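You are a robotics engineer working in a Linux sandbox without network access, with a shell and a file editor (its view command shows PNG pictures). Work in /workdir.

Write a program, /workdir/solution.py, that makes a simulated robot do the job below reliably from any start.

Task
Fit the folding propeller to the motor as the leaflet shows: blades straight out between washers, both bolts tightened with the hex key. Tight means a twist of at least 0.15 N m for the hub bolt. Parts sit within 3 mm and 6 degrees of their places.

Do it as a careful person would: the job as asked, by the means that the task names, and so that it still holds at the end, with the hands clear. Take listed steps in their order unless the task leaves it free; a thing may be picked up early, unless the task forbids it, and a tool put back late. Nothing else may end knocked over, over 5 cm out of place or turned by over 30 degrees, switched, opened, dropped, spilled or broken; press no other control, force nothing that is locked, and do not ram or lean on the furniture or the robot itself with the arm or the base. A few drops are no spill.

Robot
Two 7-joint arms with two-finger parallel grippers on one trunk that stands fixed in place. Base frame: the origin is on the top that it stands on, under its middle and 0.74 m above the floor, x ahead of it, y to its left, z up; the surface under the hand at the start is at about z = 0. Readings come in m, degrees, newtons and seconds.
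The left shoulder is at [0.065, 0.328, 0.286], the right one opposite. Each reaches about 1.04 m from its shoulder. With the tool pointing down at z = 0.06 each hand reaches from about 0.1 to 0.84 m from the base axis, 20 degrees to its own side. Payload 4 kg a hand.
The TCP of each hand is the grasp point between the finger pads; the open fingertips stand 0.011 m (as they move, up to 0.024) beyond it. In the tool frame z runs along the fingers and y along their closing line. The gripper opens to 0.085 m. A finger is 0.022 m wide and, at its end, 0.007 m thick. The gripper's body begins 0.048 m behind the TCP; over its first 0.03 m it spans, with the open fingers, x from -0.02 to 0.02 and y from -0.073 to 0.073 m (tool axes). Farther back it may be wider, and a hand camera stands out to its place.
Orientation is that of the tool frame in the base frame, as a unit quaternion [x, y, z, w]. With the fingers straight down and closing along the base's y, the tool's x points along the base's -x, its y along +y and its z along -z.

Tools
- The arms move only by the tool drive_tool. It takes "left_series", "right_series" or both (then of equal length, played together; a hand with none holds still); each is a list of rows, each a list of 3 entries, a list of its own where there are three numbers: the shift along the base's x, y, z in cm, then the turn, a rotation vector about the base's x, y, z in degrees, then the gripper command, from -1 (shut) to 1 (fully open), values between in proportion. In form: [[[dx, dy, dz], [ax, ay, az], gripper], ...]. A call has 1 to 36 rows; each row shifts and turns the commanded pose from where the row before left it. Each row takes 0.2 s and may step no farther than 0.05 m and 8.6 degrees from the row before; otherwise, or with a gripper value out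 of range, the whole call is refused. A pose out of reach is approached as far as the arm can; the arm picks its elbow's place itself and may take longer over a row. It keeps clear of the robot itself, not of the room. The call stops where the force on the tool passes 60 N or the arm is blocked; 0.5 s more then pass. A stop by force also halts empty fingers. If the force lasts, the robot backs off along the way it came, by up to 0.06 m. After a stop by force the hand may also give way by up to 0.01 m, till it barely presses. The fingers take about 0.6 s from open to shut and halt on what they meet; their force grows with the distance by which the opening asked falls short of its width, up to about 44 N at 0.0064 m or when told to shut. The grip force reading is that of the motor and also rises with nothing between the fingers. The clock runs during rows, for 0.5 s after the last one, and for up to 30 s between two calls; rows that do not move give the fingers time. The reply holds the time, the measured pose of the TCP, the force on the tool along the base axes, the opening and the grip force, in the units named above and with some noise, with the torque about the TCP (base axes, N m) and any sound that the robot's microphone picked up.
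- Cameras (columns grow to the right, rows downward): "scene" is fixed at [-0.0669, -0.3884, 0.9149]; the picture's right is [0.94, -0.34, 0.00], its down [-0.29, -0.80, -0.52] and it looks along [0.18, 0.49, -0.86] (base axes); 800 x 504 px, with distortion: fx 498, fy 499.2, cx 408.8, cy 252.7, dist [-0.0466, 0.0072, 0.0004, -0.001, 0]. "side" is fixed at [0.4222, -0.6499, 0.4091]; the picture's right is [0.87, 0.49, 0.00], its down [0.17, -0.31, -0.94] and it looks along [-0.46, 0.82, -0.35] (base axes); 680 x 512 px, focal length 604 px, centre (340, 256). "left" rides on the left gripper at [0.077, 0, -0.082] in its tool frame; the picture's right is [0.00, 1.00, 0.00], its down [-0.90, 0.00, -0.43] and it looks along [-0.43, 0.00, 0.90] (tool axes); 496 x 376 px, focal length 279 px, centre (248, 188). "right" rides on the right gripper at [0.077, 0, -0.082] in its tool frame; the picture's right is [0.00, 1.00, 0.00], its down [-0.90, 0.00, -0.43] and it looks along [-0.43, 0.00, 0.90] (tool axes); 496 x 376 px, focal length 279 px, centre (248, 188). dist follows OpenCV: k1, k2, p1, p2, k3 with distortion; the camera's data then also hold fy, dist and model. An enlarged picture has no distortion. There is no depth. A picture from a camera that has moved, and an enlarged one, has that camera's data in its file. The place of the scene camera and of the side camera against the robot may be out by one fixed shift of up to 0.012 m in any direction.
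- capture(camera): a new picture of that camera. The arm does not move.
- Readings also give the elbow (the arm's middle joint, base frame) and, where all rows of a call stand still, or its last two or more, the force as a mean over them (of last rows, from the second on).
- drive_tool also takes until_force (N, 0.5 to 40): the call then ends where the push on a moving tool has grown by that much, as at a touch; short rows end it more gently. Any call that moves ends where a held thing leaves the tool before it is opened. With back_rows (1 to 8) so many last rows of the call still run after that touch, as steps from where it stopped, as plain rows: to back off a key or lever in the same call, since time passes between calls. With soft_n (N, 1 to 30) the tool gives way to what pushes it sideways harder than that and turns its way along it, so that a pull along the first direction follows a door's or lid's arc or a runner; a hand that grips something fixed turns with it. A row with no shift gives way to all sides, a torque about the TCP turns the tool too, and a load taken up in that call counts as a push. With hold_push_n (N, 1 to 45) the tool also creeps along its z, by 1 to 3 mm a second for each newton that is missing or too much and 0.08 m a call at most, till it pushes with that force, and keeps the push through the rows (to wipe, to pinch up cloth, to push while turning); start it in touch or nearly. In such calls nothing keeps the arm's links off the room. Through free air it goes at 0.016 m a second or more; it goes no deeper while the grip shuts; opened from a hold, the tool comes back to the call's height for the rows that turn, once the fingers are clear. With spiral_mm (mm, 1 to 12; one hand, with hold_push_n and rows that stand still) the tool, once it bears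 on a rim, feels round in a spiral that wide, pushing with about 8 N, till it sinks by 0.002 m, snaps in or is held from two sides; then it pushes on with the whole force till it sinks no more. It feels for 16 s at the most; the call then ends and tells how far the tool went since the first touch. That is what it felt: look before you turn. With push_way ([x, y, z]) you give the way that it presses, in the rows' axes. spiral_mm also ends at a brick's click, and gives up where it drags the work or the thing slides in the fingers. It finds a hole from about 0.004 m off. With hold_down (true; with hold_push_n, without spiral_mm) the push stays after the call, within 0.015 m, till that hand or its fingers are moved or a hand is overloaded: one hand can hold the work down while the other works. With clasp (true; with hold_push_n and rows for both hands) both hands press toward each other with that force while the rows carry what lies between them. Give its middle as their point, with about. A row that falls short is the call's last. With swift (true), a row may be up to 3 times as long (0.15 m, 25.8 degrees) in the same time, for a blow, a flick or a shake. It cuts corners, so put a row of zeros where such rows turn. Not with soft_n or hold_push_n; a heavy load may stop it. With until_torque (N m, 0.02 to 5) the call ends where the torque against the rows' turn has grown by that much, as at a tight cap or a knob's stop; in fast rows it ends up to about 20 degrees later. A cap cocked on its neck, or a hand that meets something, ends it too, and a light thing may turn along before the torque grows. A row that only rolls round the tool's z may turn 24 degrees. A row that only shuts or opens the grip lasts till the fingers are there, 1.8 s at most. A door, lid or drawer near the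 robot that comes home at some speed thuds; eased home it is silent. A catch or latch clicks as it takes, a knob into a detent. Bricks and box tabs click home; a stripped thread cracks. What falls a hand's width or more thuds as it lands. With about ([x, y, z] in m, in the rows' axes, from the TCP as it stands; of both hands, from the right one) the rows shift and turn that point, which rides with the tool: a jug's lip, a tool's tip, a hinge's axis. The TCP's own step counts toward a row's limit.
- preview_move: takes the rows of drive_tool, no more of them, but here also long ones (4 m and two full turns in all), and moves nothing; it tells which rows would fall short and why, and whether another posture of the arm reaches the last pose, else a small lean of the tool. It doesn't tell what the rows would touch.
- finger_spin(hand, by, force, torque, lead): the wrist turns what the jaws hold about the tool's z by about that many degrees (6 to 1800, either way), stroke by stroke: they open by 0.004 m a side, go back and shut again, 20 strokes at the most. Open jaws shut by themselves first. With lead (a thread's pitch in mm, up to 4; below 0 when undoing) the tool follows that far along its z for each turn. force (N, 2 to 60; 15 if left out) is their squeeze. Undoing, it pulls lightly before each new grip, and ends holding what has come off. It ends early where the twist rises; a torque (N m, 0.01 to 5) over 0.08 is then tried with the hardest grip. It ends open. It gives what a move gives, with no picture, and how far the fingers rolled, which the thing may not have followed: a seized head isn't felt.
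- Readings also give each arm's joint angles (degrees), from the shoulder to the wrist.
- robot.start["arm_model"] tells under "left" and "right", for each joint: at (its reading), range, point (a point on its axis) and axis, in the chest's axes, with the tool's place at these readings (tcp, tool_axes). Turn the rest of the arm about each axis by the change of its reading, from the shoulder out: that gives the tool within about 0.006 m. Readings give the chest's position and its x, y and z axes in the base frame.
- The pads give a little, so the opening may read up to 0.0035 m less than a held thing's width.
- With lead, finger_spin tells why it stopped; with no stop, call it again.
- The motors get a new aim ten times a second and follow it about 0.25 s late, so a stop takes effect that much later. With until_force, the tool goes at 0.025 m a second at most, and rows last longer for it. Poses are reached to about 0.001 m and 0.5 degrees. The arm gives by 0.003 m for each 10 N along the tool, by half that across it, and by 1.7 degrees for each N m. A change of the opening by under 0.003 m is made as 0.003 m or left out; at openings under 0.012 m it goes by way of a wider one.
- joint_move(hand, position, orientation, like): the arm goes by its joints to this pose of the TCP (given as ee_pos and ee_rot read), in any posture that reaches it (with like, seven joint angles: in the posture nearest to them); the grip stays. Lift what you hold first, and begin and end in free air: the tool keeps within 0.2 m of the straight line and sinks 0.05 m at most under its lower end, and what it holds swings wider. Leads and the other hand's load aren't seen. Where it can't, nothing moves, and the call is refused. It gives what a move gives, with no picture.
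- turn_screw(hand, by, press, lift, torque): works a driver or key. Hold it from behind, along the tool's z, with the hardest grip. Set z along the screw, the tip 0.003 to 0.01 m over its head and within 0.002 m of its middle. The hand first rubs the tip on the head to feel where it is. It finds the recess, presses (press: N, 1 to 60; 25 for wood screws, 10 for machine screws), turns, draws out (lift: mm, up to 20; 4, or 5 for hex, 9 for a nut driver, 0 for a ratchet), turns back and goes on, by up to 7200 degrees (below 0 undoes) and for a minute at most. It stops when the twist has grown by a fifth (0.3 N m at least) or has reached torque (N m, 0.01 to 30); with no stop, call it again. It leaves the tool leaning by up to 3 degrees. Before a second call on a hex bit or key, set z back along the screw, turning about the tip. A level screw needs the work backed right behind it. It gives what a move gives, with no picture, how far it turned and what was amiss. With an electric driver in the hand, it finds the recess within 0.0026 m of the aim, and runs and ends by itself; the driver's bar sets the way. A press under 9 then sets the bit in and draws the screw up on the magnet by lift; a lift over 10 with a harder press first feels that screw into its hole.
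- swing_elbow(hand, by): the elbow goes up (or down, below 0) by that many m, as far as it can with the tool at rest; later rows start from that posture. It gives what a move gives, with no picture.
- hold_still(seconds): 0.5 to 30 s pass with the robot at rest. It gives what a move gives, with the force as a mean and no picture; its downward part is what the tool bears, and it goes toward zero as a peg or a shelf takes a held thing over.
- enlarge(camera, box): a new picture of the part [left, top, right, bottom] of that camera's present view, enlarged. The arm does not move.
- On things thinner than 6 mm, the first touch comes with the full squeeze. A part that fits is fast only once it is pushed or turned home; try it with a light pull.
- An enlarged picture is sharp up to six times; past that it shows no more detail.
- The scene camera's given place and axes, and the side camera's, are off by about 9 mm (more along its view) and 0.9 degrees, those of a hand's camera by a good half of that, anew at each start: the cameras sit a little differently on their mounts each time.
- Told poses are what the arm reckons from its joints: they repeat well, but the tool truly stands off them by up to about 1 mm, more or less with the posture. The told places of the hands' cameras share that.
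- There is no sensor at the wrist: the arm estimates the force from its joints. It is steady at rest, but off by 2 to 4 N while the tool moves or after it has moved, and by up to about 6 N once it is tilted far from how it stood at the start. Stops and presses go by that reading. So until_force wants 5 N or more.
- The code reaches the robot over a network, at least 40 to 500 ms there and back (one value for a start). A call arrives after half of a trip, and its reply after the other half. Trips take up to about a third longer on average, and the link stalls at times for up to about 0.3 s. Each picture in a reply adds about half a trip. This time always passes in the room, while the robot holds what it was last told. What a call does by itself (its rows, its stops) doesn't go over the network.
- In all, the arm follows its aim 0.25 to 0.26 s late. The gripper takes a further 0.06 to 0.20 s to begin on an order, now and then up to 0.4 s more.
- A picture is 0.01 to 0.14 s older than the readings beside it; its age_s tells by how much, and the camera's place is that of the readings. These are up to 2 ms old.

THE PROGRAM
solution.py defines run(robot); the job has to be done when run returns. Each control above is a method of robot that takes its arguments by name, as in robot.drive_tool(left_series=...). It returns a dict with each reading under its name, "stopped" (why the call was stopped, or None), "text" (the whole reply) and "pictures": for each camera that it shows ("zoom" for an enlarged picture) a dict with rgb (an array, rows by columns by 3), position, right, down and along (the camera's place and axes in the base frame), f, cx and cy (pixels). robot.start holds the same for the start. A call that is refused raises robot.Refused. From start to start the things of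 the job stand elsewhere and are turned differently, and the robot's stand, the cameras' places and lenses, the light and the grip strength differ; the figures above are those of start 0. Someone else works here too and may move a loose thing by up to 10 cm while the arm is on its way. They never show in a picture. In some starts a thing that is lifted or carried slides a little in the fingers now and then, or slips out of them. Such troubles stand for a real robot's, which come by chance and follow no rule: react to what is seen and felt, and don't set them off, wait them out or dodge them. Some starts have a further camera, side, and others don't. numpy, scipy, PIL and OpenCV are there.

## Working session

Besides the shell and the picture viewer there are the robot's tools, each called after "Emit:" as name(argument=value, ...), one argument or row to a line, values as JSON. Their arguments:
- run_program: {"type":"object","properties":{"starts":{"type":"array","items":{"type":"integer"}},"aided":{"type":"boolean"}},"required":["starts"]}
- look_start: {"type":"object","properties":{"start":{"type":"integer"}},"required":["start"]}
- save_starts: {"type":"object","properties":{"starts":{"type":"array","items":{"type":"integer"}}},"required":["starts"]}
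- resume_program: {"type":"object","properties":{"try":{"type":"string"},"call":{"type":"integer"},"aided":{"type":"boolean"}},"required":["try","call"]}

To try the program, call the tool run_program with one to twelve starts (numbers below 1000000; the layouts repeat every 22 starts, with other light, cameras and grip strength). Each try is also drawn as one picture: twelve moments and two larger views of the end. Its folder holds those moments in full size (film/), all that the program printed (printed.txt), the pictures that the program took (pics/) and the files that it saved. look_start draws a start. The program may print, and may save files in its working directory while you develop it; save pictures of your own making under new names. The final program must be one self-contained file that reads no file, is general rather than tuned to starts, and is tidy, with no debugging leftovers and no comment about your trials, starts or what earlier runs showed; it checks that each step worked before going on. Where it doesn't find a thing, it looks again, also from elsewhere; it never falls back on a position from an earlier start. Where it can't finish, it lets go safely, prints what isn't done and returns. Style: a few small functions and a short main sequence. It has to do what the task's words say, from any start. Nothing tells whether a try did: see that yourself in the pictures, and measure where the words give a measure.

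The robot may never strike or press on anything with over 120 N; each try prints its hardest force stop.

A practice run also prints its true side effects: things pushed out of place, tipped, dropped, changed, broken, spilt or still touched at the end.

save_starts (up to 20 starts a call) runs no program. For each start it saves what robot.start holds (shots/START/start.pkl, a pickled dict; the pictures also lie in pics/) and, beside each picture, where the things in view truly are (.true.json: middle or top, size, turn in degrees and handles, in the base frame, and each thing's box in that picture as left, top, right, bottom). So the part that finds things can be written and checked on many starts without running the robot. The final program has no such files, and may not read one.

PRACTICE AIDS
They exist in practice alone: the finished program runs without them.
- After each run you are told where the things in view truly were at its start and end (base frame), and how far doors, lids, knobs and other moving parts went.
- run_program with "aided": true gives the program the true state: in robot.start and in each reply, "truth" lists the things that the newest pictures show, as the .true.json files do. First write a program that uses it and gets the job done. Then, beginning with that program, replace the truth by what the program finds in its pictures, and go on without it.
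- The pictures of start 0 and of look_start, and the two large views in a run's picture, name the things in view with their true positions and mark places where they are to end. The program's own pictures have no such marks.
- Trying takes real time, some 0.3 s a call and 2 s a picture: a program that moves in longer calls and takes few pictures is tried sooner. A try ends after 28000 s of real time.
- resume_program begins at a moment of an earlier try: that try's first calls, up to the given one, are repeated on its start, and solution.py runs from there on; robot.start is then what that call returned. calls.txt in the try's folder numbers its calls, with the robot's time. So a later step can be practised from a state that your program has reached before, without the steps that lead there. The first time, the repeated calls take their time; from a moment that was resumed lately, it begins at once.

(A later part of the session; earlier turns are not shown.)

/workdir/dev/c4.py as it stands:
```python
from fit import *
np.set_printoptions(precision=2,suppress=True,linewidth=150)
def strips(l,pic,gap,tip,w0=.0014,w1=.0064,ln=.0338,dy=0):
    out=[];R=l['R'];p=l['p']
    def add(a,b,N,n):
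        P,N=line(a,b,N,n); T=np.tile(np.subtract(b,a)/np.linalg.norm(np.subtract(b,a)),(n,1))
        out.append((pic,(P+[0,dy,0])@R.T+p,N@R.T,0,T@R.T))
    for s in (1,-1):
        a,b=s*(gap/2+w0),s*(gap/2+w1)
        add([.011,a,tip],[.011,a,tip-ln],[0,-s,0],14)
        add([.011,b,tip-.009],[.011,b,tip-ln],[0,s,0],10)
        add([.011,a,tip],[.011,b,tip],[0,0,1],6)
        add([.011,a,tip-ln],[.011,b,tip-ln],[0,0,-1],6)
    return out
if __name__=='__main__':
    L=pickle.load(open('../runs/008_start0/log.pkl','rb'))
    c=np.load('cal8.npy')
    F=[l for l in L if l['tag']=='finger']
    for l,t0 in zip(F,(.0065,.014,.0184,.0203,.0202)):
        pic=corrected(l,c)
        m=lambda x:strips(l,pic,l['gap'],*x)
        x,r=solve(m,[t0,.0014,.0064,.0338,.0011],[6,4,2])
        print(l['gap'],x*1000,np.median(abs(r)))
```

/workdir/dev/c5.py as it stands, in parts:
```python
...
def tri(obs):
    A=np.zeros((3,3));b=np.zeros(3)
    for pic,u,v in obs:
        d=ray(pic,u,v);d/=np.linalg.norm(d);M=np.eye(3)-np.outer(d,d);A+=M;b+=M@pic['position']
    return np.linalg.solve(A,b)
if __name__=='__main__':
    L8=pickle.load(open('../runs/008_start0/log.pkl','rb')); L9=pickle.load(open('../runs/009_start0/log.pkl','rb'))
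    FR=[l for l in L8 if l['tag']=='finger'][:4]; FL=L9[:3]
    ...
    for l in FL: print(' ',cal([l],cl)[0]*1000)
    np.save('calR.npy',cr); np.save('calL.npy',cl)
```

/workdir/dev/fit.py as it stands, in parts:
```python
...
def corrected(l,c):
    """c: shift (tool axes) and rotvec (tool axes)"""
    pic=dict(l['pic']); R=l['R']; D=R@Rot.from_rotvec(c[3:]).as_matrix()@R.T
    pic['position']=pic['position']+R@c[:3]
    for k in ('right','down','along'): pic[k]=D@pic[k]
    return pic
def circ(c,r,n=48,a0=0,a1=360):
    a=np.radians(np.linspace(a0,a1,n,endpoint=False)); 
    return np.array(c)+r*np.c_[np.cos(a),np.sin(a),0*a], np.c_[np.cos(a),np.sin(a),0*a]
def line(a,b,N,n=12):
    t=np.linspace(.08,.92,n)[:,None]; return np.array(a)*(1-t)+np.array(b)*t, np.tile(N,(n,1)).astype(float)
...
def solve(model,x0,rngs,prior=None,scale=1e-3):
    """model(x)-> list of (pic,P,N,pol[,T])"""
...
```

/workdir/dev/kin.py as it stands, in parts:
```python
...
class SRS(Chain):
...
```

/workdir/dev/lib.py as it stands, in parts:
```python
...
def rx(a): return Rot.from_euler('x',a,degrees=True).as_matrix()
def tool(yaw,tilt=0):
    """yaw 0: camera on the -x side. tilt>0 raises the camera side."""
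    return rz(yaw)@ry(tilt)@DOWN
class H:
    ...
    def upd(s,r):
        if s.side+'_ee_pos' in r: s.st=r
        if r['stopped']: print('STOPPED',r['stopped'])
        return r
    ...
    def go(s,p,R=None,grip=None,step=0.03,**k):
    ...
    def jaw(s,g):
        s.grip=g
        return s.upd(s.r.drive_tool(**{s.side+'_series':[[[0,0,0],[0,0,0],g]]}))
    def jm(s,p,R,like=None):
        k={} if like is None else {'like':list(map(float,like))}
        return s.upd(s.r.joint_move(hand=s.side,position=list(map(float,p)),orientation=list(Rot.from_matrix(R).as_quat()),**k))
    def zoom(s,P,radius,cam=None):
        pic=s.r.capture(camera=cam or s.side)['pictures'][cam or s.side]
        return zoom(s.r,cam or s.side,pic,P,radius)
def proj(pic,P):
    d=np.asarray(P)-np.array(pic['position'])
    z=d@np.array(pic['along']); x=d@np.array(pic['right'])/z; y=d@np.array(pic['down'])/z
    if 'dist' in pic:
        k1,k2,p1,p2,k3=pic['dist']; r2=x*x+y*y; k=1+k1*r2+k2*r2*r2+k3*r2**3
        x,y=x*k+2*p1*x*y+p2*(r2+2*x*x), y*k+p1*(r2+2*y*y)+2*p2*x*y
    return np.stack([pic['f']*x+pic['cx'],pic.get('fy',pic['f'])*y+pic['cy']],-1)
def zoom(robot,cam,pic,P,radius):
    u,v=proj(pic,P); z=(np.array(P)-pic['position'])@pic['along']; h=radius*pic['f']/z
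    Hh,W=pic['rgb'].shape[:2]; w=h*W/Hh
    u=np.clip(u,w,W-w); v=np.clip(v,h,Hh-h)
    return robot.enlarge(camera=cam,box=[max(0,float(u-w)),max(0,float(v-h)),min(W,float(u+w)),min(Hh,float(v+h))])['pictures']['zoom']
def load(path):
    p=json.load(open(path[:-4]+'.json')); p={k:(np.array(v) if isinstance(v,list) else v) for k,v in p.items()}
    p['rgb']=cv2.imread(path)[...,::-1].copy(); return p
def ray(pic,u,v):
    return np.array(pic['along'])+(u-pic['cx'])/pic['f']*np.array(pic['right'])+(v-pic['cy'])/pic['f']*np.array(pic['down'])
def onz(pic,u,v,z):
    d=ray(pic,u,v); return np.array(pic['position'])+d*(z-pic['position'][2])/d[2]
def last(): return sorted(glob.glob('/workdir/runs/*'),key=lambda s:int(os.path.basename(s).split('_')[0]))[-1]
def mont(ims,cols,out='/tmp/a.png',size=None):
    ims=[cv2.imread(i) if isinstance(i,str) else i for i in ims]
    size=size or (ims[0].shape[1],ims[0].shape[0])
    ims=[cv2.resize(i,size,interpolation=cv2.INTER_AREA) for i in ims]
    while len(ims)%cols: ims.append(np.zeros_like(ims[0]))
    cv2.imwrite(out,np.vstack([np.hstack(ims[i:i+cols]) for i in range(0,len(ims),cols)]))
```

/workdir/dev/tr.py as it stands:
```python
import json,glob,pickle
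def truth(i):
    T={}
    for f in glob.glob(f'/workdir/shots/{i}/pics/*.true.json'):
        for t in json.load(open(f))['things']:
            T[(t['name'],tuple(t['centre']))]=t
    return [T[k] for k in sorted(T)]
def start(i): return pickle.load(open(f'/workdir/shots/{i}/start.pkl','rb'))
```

Emit:
run_program(
  starts=[0],
  aided=true,
)

```text
start 0: the program ran to its end; ended at 76 s after 90 calls; force stops 0; side effects: none; picture: runs/011_start0/film.png
truly, at the start (base frame, m): propeller blade middle [0.197, 0.548, 0.007], turned 4.0 degrees; nylon washer middle [0.055, -0.075, 0.016], turned -90.0 degrees; nylon washer middle [0.102, -0.075, 0.016], turned -90.0 degrees; propeller blade middle [0.192, 0.681, 0.007], turned 6.0 degrees; nylon washer middle [0.055, -0.125, 0.016], turned -90.0 degrees; nylon washer middle [0.102, -0.125, 0.016], turned -90.0 degrees; clamp plate middle [0.099, -0.218, 0.004], turned -146.0 degrees; hub bolt middle [0.145, -0.075, 0.015], turned -90.0 degrees; hub bolt middle [0.171, -0.114, 0.012], turned -83.0 degrees; t-handle hex key middle [0.205, -0.1, 0.066], turned -90.0 degrees; leaflet middle [0.467, 0.18, 0.133], turned -84.0 degrees; tape measure middle [0.52, -0.27, 0.033], turned -107.0 degrees
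truly, at the end (base frame, m): propeller blade middle [0.197, 0.548, 0.007], turned 4.0 degrees; nylon washer middle [0.055, -0.075, 0.016], turned -90.0 degrees; nylon washer middle [0.102, -0.075, 0.016], turned -90.0 degrees; propeller blade middle [0.192, 0.681, 0.007], turned 6.0 degrees; nylon washer middle [0.055, -0.125, 0.016], turned -90.0 degrees; nylon washer middle [0.102, -0.125, 0.016], turned -90.0 degrees; clamp plate middle [0.099, -0.218, 0.004], turned -146.0 degrees; hub bolt middle [0.145, -0.075, 0.015], turned -90.0 degrees; hub bolt middle [0.171, -0.114, 0.012], turned -83.0 degrees; leaflet middle [0.467, 0.18, 0.133], turned -84.0 degrees; t-handle hex key middle [0.205, -0.1, 0.066], turned -90.0 degrees
other arm|17|0.0'), (-15, '2|other arm|18|0.0'), (0, '2|other arm|18|0.0'), (15, '2|other arm|18|0.0'), (30, '2|other arm|18|0.0'), (45, '2|other arm|18|0.0')]
32 0.21 [(-45, '2|other arm|14|0.0'), (-30, '2|other arm|15|0.0'), (-15, '2|other arm|18|0.0'), (0, '2|other arm|18|0.0'), (15, '2|other arm|17|0.0'), (30, '2|other arm|18|0.0'), (45, '2|other arm|20|0.0')]
asked [-148, 50, -80, 70, 0, 80, 0] got [-147.5   48.6  -77.1   69.7   -2.5   80.4    2.1]
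-148 0.11 [(-45, "2|ot's body|12|0.0"), (-30, "2|ot's body|21|0.0"), (-15, "2|ot's body|23|0.0"), (0, "2|ot's body|21|0.0"), (15, "2|ot's body|23|0.0"), (30, "2|ot's body|20|0.0"), (45, "2|ot's body|12|0.0")]
-148 0.195 [(-45, '2|other arm|18|0.0'), (-30, '2|other arm|17|0.0'), (-15, '2|other arm|17|0.0'), (0, '2|other arm|17|0.0'), (15, '2|other arm|17|0.0'), (30, '2|other arm|17|0.0'), (45, '2|other arm|15|0.0')]
-148 0.21 [(-45, '2|other arm|20|0.0'), (-30, '2|other arm|17|0.0'), (-15, '2|other arm|15|0.0'), (0, '2|other arm|17|0.0'), (15, '2|other arm|17|0.0'), (30, '2|other arm|14|0.0'), (45, '2|other arm|12|0.0')]
asked [-58, 0, -30, 70, 0, 80, 0] got [-61.8   0.  -33.9  70.1   0.1  79.8  -0.1]
-58 0.11 [(-45, '2|other arm|14|0.0'), (-30, '2|other arm|23|0.0'), (-15, '2|other arm|26|0.0'), (0, '2|other arm|24|0.0'), (15, '2|other arm|26|0.0'), (30, '2|other arm|24|0.0'), (45, '2|other arm|15|0.0')]
-58 0.195 [(-45, '2|other arm|21|0.0'), (-30, '2|other arm|32|0.0'), (-15, '2|other arm|35|0.0'), (0, '2|other arm|34|0.0'), (15, '2|other arm|35|0.0'), (30, '2|other arm|32|0.0'), (45, '2|other arm|21|0.0')]
-58 0.21 [(-45, '2|other arm|21|0.0'), (-30, '2|other arm|32|0.0'), (-15, '2|other arm|35|0.0'), (0, '2|other arm|34|0.0'), (15, '2|other arm|35|0.0'), (30, '2|other arm|32|0.0'), (45, '2|other arm|21|0.0')]
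asked [122, 0, 150, 70, 0, 80, 0] got [ 96.8   1.  125.5  70.6  -1.1  79.9   0.3]
122 0.11 [(-45, '2|other arm|57|0.0'), (-30, '2|other arm|58|0.0'), (-15, '2|other arm|58|0.0'), (0, '2|other arm|58|0.0'), (15, '2|other arm|58|0.0'), (30, '2|other arm|58|0.0'), (45, '2|other arm|58|0.0')]
122 0.195 [(-45, '2|other arm|41|0.0'), (-30, '2|other arm|44|0.0'), (-15, '2|other arm|43|0.0'), (0, '2|other arm|44|0.0'), (15, '2|other arm|44|0.0'), (30, '2|other arm|43|0.0'), (45, '2|other arm|43|0.0')]
122 0.21 [(-45, '2|other arm|41|0.0'), (-30, '2|other arm|46|0.0'), (-15, '2|other arm|44|0.0'), (0, '2|other arm|44|0.0'), (15, '2|other arm|46|0.0'), (30, '2|other arm|41|0.0'), (45, '2|other arm|41|0.0')]
```

```bash
cd /workdir; cat > solution.py <<'E'
import sys,re; sys.path.insert(0,'/workdir/dev')
from kin import *
np.set_printoptions(precision=4,suppress=True,linewidth=150)
LOG=[]
def run(robot):
    L,R=H(robot,'left'),H(robot,'right')
    L.jm([0.3,0.45,0.45],tool(0))
    R.go([0.33,-0.15,0.27]); R.go([0.33,-0.15,0.06]); R.jaw(-0.3)
    for t in (20,45,-35):
        R.go([0.33,-0.15,0.05],tool(0,t) if t>0 else tool(0,0))
        if t<0: R.go([0.38,-0.17,0.05],tool(0,t))
        R.upd(robot.hold_still(seconds=0.5)); F0=R.F
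        R.go(R.p-[0,0,0.035],step=0.002,until_force=5); R.upd(robot.hold_still(seconds=0.5))
        print(t,R.p,R.F-F0, 'box corner would be',0.0235*np.cos(np.radians(t))+0.011*abs(np.sin(np.radians(t))))
        R.go(R.p+[0,0,0.03])
    R.go([0.33,-0.15,0.2],tool(0)); R.go([0.33,-0.2,0.36])
    L.jm([0.33,0.2,0.45],rx(-90)@tool(-90,25.6))
    for yaw,g in ((0,-0.3),(90,-0.3),(90,1),(90,-1)):
        R.go([0.33,-0.2,0.36],tool(yaw)); R.jaw(g)
        z=L.zoom(R.p+[0,0,0.11],0.16); LOG.append(dict(pic=z,p=L.p,R=L.R,p2=R.p,R2=R.R,gap=R.gap))
    pickle.dump(LOG,open('log.pkl','wb'))
E
```

```text
(no output)
```

Emit:
run_program(
  starts=[0],
  aided=true,
)

```text
start 0: the program ran to its end; ended at 77 s after 39 calls; force stops 0; side effects: none; picture: runs/012_start0/film.png
truly, at the start (base frame, m): propeller blade middle [0.197, 0.548, 0.007], turned 4.0 degrees; nylon washer middle [0.055, -0.075, 0.016], turned -90.0 degrees; nylon washer middle [0.102, -0.075, 0.016], turned -90.0 degrees; propeller blade middle [0.192, 0.681, 0.007], turned 6.0 degrees; nylon washer middle [0.055, -0.125, 0.016], turned -90.0 degrees; nylon washer middle [0.102, -0.125, 0.016], turned -90.0 degrees; clamp plate middle [0.099, -0.218, 0.004], turned -146.0 degrees; hub bolt middle [0.145, -0.075, 0.015], turned -90.0 degrees; hub bolt middle [0.171, -0.114, 0.012], turned -83.0 degrees; t-handle hex key middle [0.205, -0.1, 0.066], turned -90.0 degrees; leaflet middle [0.467, 0.18, 0.133], turned -84.0 degrees; tape measure middle [0.52, -0.27, 0.033], turned -107.0 degrees
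truly, at the end (base frame, m): propeller blade middle [0.197, 0.548, 0.007], turned 4.0 degrees; nylon washer middle [0.055, -0.075, 0.016], turned -90.0 degrees; nylon washer middle [0.102, -0.075, 0.016], turned -90.0 degrees; propeller blade middle [0.192, 0.681, 0.007], turned 6.0 degrees; nylon washer middle [0.055, -0.125, 0.016], turned -90.0 degrees; nylon washer middle [0.102, -0.125, 0.016], turned -90.0 degrees; clamp plate middle [0.099, -0.218, 0.004], turned -146.0 degrees; hub bolt middle [0.145, -0.075, 0.015], turned -90.0 degrees; hub bolt middle [0.171, -0.114, 0.012], turned -83.0 degrees; t-handle hex key middle [0.205, -0.1, 0.066], turned -90.0 degrees; tape measure middle [0.52, -0.27, 0.033], turned -107.0 degrees; leaflet middle [0.467, 0.18, 0.133], turned -84.0 degrees
STOPPED stopped in row 15 (right hand): the force on the tool changed by as much as was asked; the commanded pose now lies on the row's line, as far along as the tool got
20 [ 0.3297 -0.1502  0.0261] [0.3 0.1 0.5] box corner would be 0.025844998165051203
STOPPED stopped in row 16 (right hand): the force on the tool changed by as much as was asked; the commanded pose now lies on the row's line, as far along as the tool got
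45 [ 0.3301 -0.1496  0.0245] [ 0.2 -1.1  2. ] box corner would be 0.024395183950935886
STOPPED stopped in row 14 (right hand): the force on the tool changed by as much as was asked; the commanded pose now lies on the row's line, as far along as the tool got
-35 [ 0.3654 -0.1632  0.026 ] [ 0.3 -0.7  1.8] box corner would be 0.025559413840652814
```

```bash
cd /workdir/dev; cat > g1.py <<'E'
from fit import *
L=pickle.load(open(last()+'/log.pkl','rb')); cl=np.load('calL.npy'); ims=[]
for i,l in enumerate(L):
    pic=corrected(l,cl); res=.0005
    A,Z=np.meshgrid(np.arange(-.11,.12,res),np.arange(-.3,.04,res))
    P=np.stack([A,0*A,Z] if i==0 else [0*A,A,Z],-1)@l['R2'].T+l['p2']
    uv=(proj(pic,P)-.5).astype(np.float32)
    im=(255*(cv2.remap(pic['rgb'][...,::-1],uv[...,0],uv[...,1],cv2.INTER_CUBIC)/255.)**.7).astype(np.uint8)
    for x in range(-100,120,20): u=int((x+110)/.5); im[::3,u]=(0,0,255); cv2.putText(im,str(x),(u-10,12),0,.35,(255,0,0))
    for z in range(-280,40,20): v=int((z+300)/.5); im[v,::3]=(0,0,255); cv2.putText(im,str(z),(2,v-2),0,.35,(255,0,0))
    ims.append(im)
mont(ims,4)
E
python3 g1.py
```

```text
(no output)
```

View /tmp/a.png

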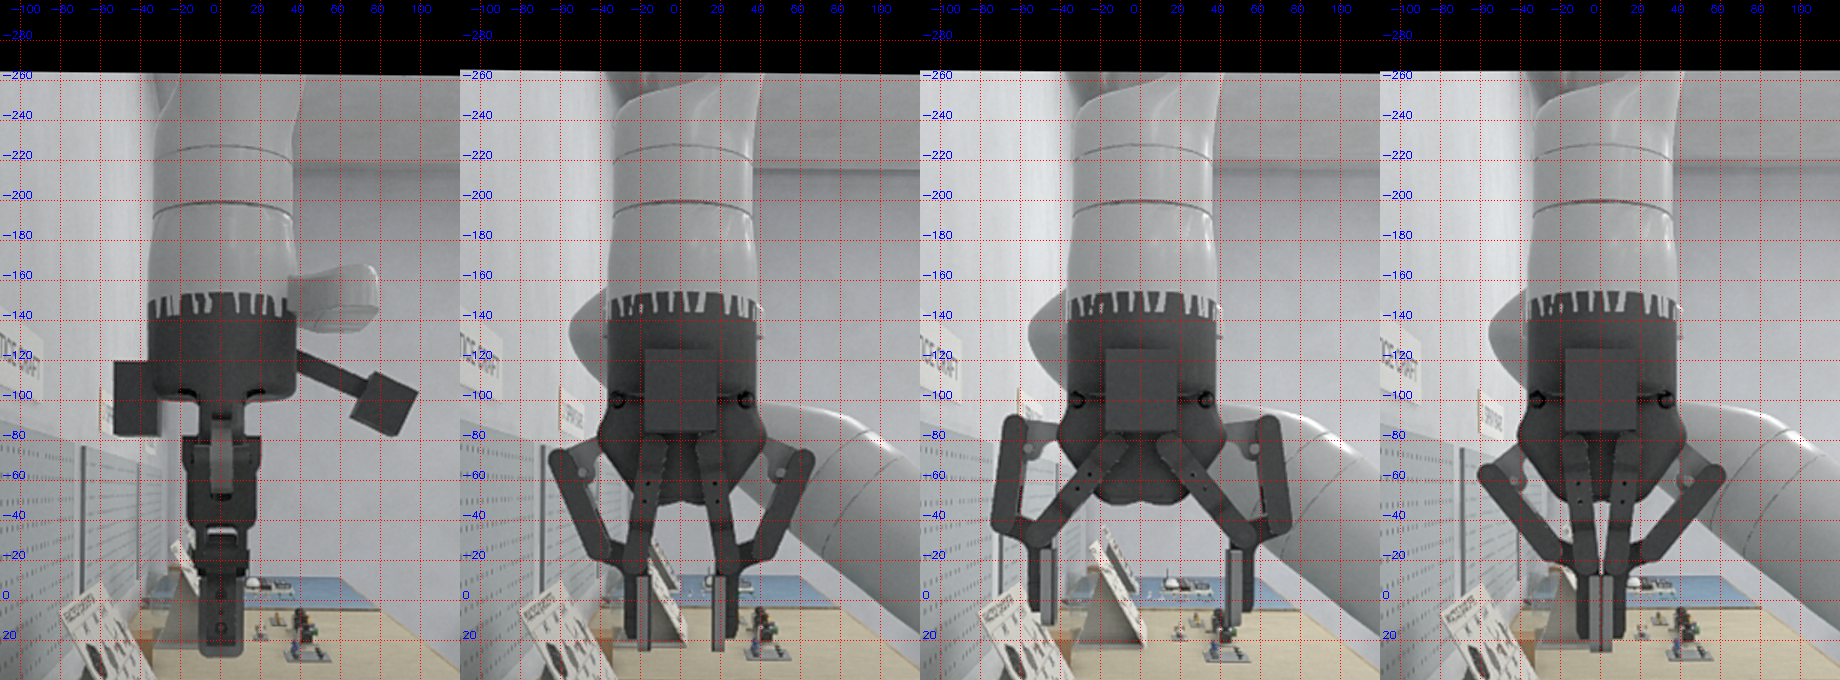

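```bash
cd /workdir/dev
cat > c7.py <<'E'
from c5 import *
L8=pickle.load(open('../runs/008_start0/log.pkl','rb')); L9=pickle.load(open('../runs/009_start0/log.pkl','rb'))
cr=np.load('cal8.npy')
V=[corrected(l,cr) for l in L9]
k=496/460
def pt(*o): return tri([(V[i],(u-460*((i-3)%4))*k,(v-349*((i-3)//4))*k) for i,u,v in o])*1000
print('lip outer top',pt((11,321,740),(12,794,985),(13,1052,996)), pt((11,247,740),(12,794,927),(13,1118,996)))
print('lip other',pt((11,321,982),(12,570,985),(13,1035,828)))
print('screw',pt((11,443,1017),(12,554,961),(13,936,909)))
print('base corner',onz(V[12],(480-460)*k,(755-698)*k,.008)*1000,onz(V[12],(881-460)*k,(755-698)*k,.008)*1000)
def onplane(pic,u,v,ax,val):
    d=ray(pic,u,v); return (pic['position']+d*(val-pic['position'][ax])/d[ax])*1000
print('saddle',onplane(V[12],(680-460)*k,(920-698)*k,1,.0635),onplane(V[12],(680-460)*k,(811-698)*k,1,.0635))
print('tray corners',[onz(V[9],(u-920)*k,(v-349)*k,.005)*1000 for u,v in ((1032,366),(1255,364),(1075,656),(1221,656))])
M=[corrected(l,cr) for l in L8 if l['tag']=='motor']
m=lambda x:[(pic,*circ([.1554,.2507,x[0]],x[1],48),0) for pic in M]
for r0 in (.036,.041,.044): x,r=solve(m,[.04,r0],[6,3,2]); print('bell',x*1000,np.median(abs(r)))
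from tr import *
pic=start(13)['pictures']['side']; 
m=lambda x:sum([[(pic,*line([x[0]-s*x[3],x[1]-.035,x[2]],[x[0]-s*x[3],x[1]+.035,x[2]],[-s,0,0]),0),(pic,*line([x[0]-.005,x[1]-s*x[4],x[2]],[x[0]+.005,x[1]-s*x[4],x[2]],[0,-s,0]),0)] for pic in V[8:9] for s in (1,-1)],[])
x,r=solve(m,[.205,-.1,.12,.009,.04],[10,5],prior=np.array([1,1,1e-5,1,1]));print('handle',x*1000)
im=[]
for i in (0,6):
    pic=start(i)['pictures']['side']; a=pic['rgb'][...,::-1].copy()
    for x in (.55,.6,.65,.7):
        uv=proj(pic,np.array([[x,.3,0],[x,.88,0],[x,.88,.5]])).astype(np.int32); cv2.polylines(a,[uv],False,(0,0,255))
    im.append(a)
pic=start(7)['pictures']['scene']; a=pic['rgb'][...,::-1].copy()
for x in (-.25,-.3,-.35,-.4,.35,.4):
    uv=proj(pic,np.array([[x,y,0] for y in np.linspace(.1,-.85,9)])).astype(np.int32); cv2.polylines(a,[uv],False,(0,0,255))
mont([a],1)
E
python3 c7.py
```

```text
lip outer top [129.12  81.71  58.08] [129.28  65.58  57.04]
lip other [180.8   80.63  60.44]
screw [181.68  94.82  65.39]
base corner [205.72  49.29   8.  ] [104.36  50.21   8.  ]
saddle [155.19  63.5   55.73] [155.36  63.5   12.31]
tray corners [array([235.65, -48.11,   5.  ]), array([ 235.74, -150.53,    5.  ]), array([ 28.69, -48.71,   5.  ]), array([  27.98, -151.01,    5.  ])]
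bell [39.62 36.59] 1.2915763814848324
bell [38.11 39.04] 1.60966886724527
bell [40.18 46.1 ] 0.5316476358842404
handle [205.48 -99.11 120.     8.86  40.37]
```

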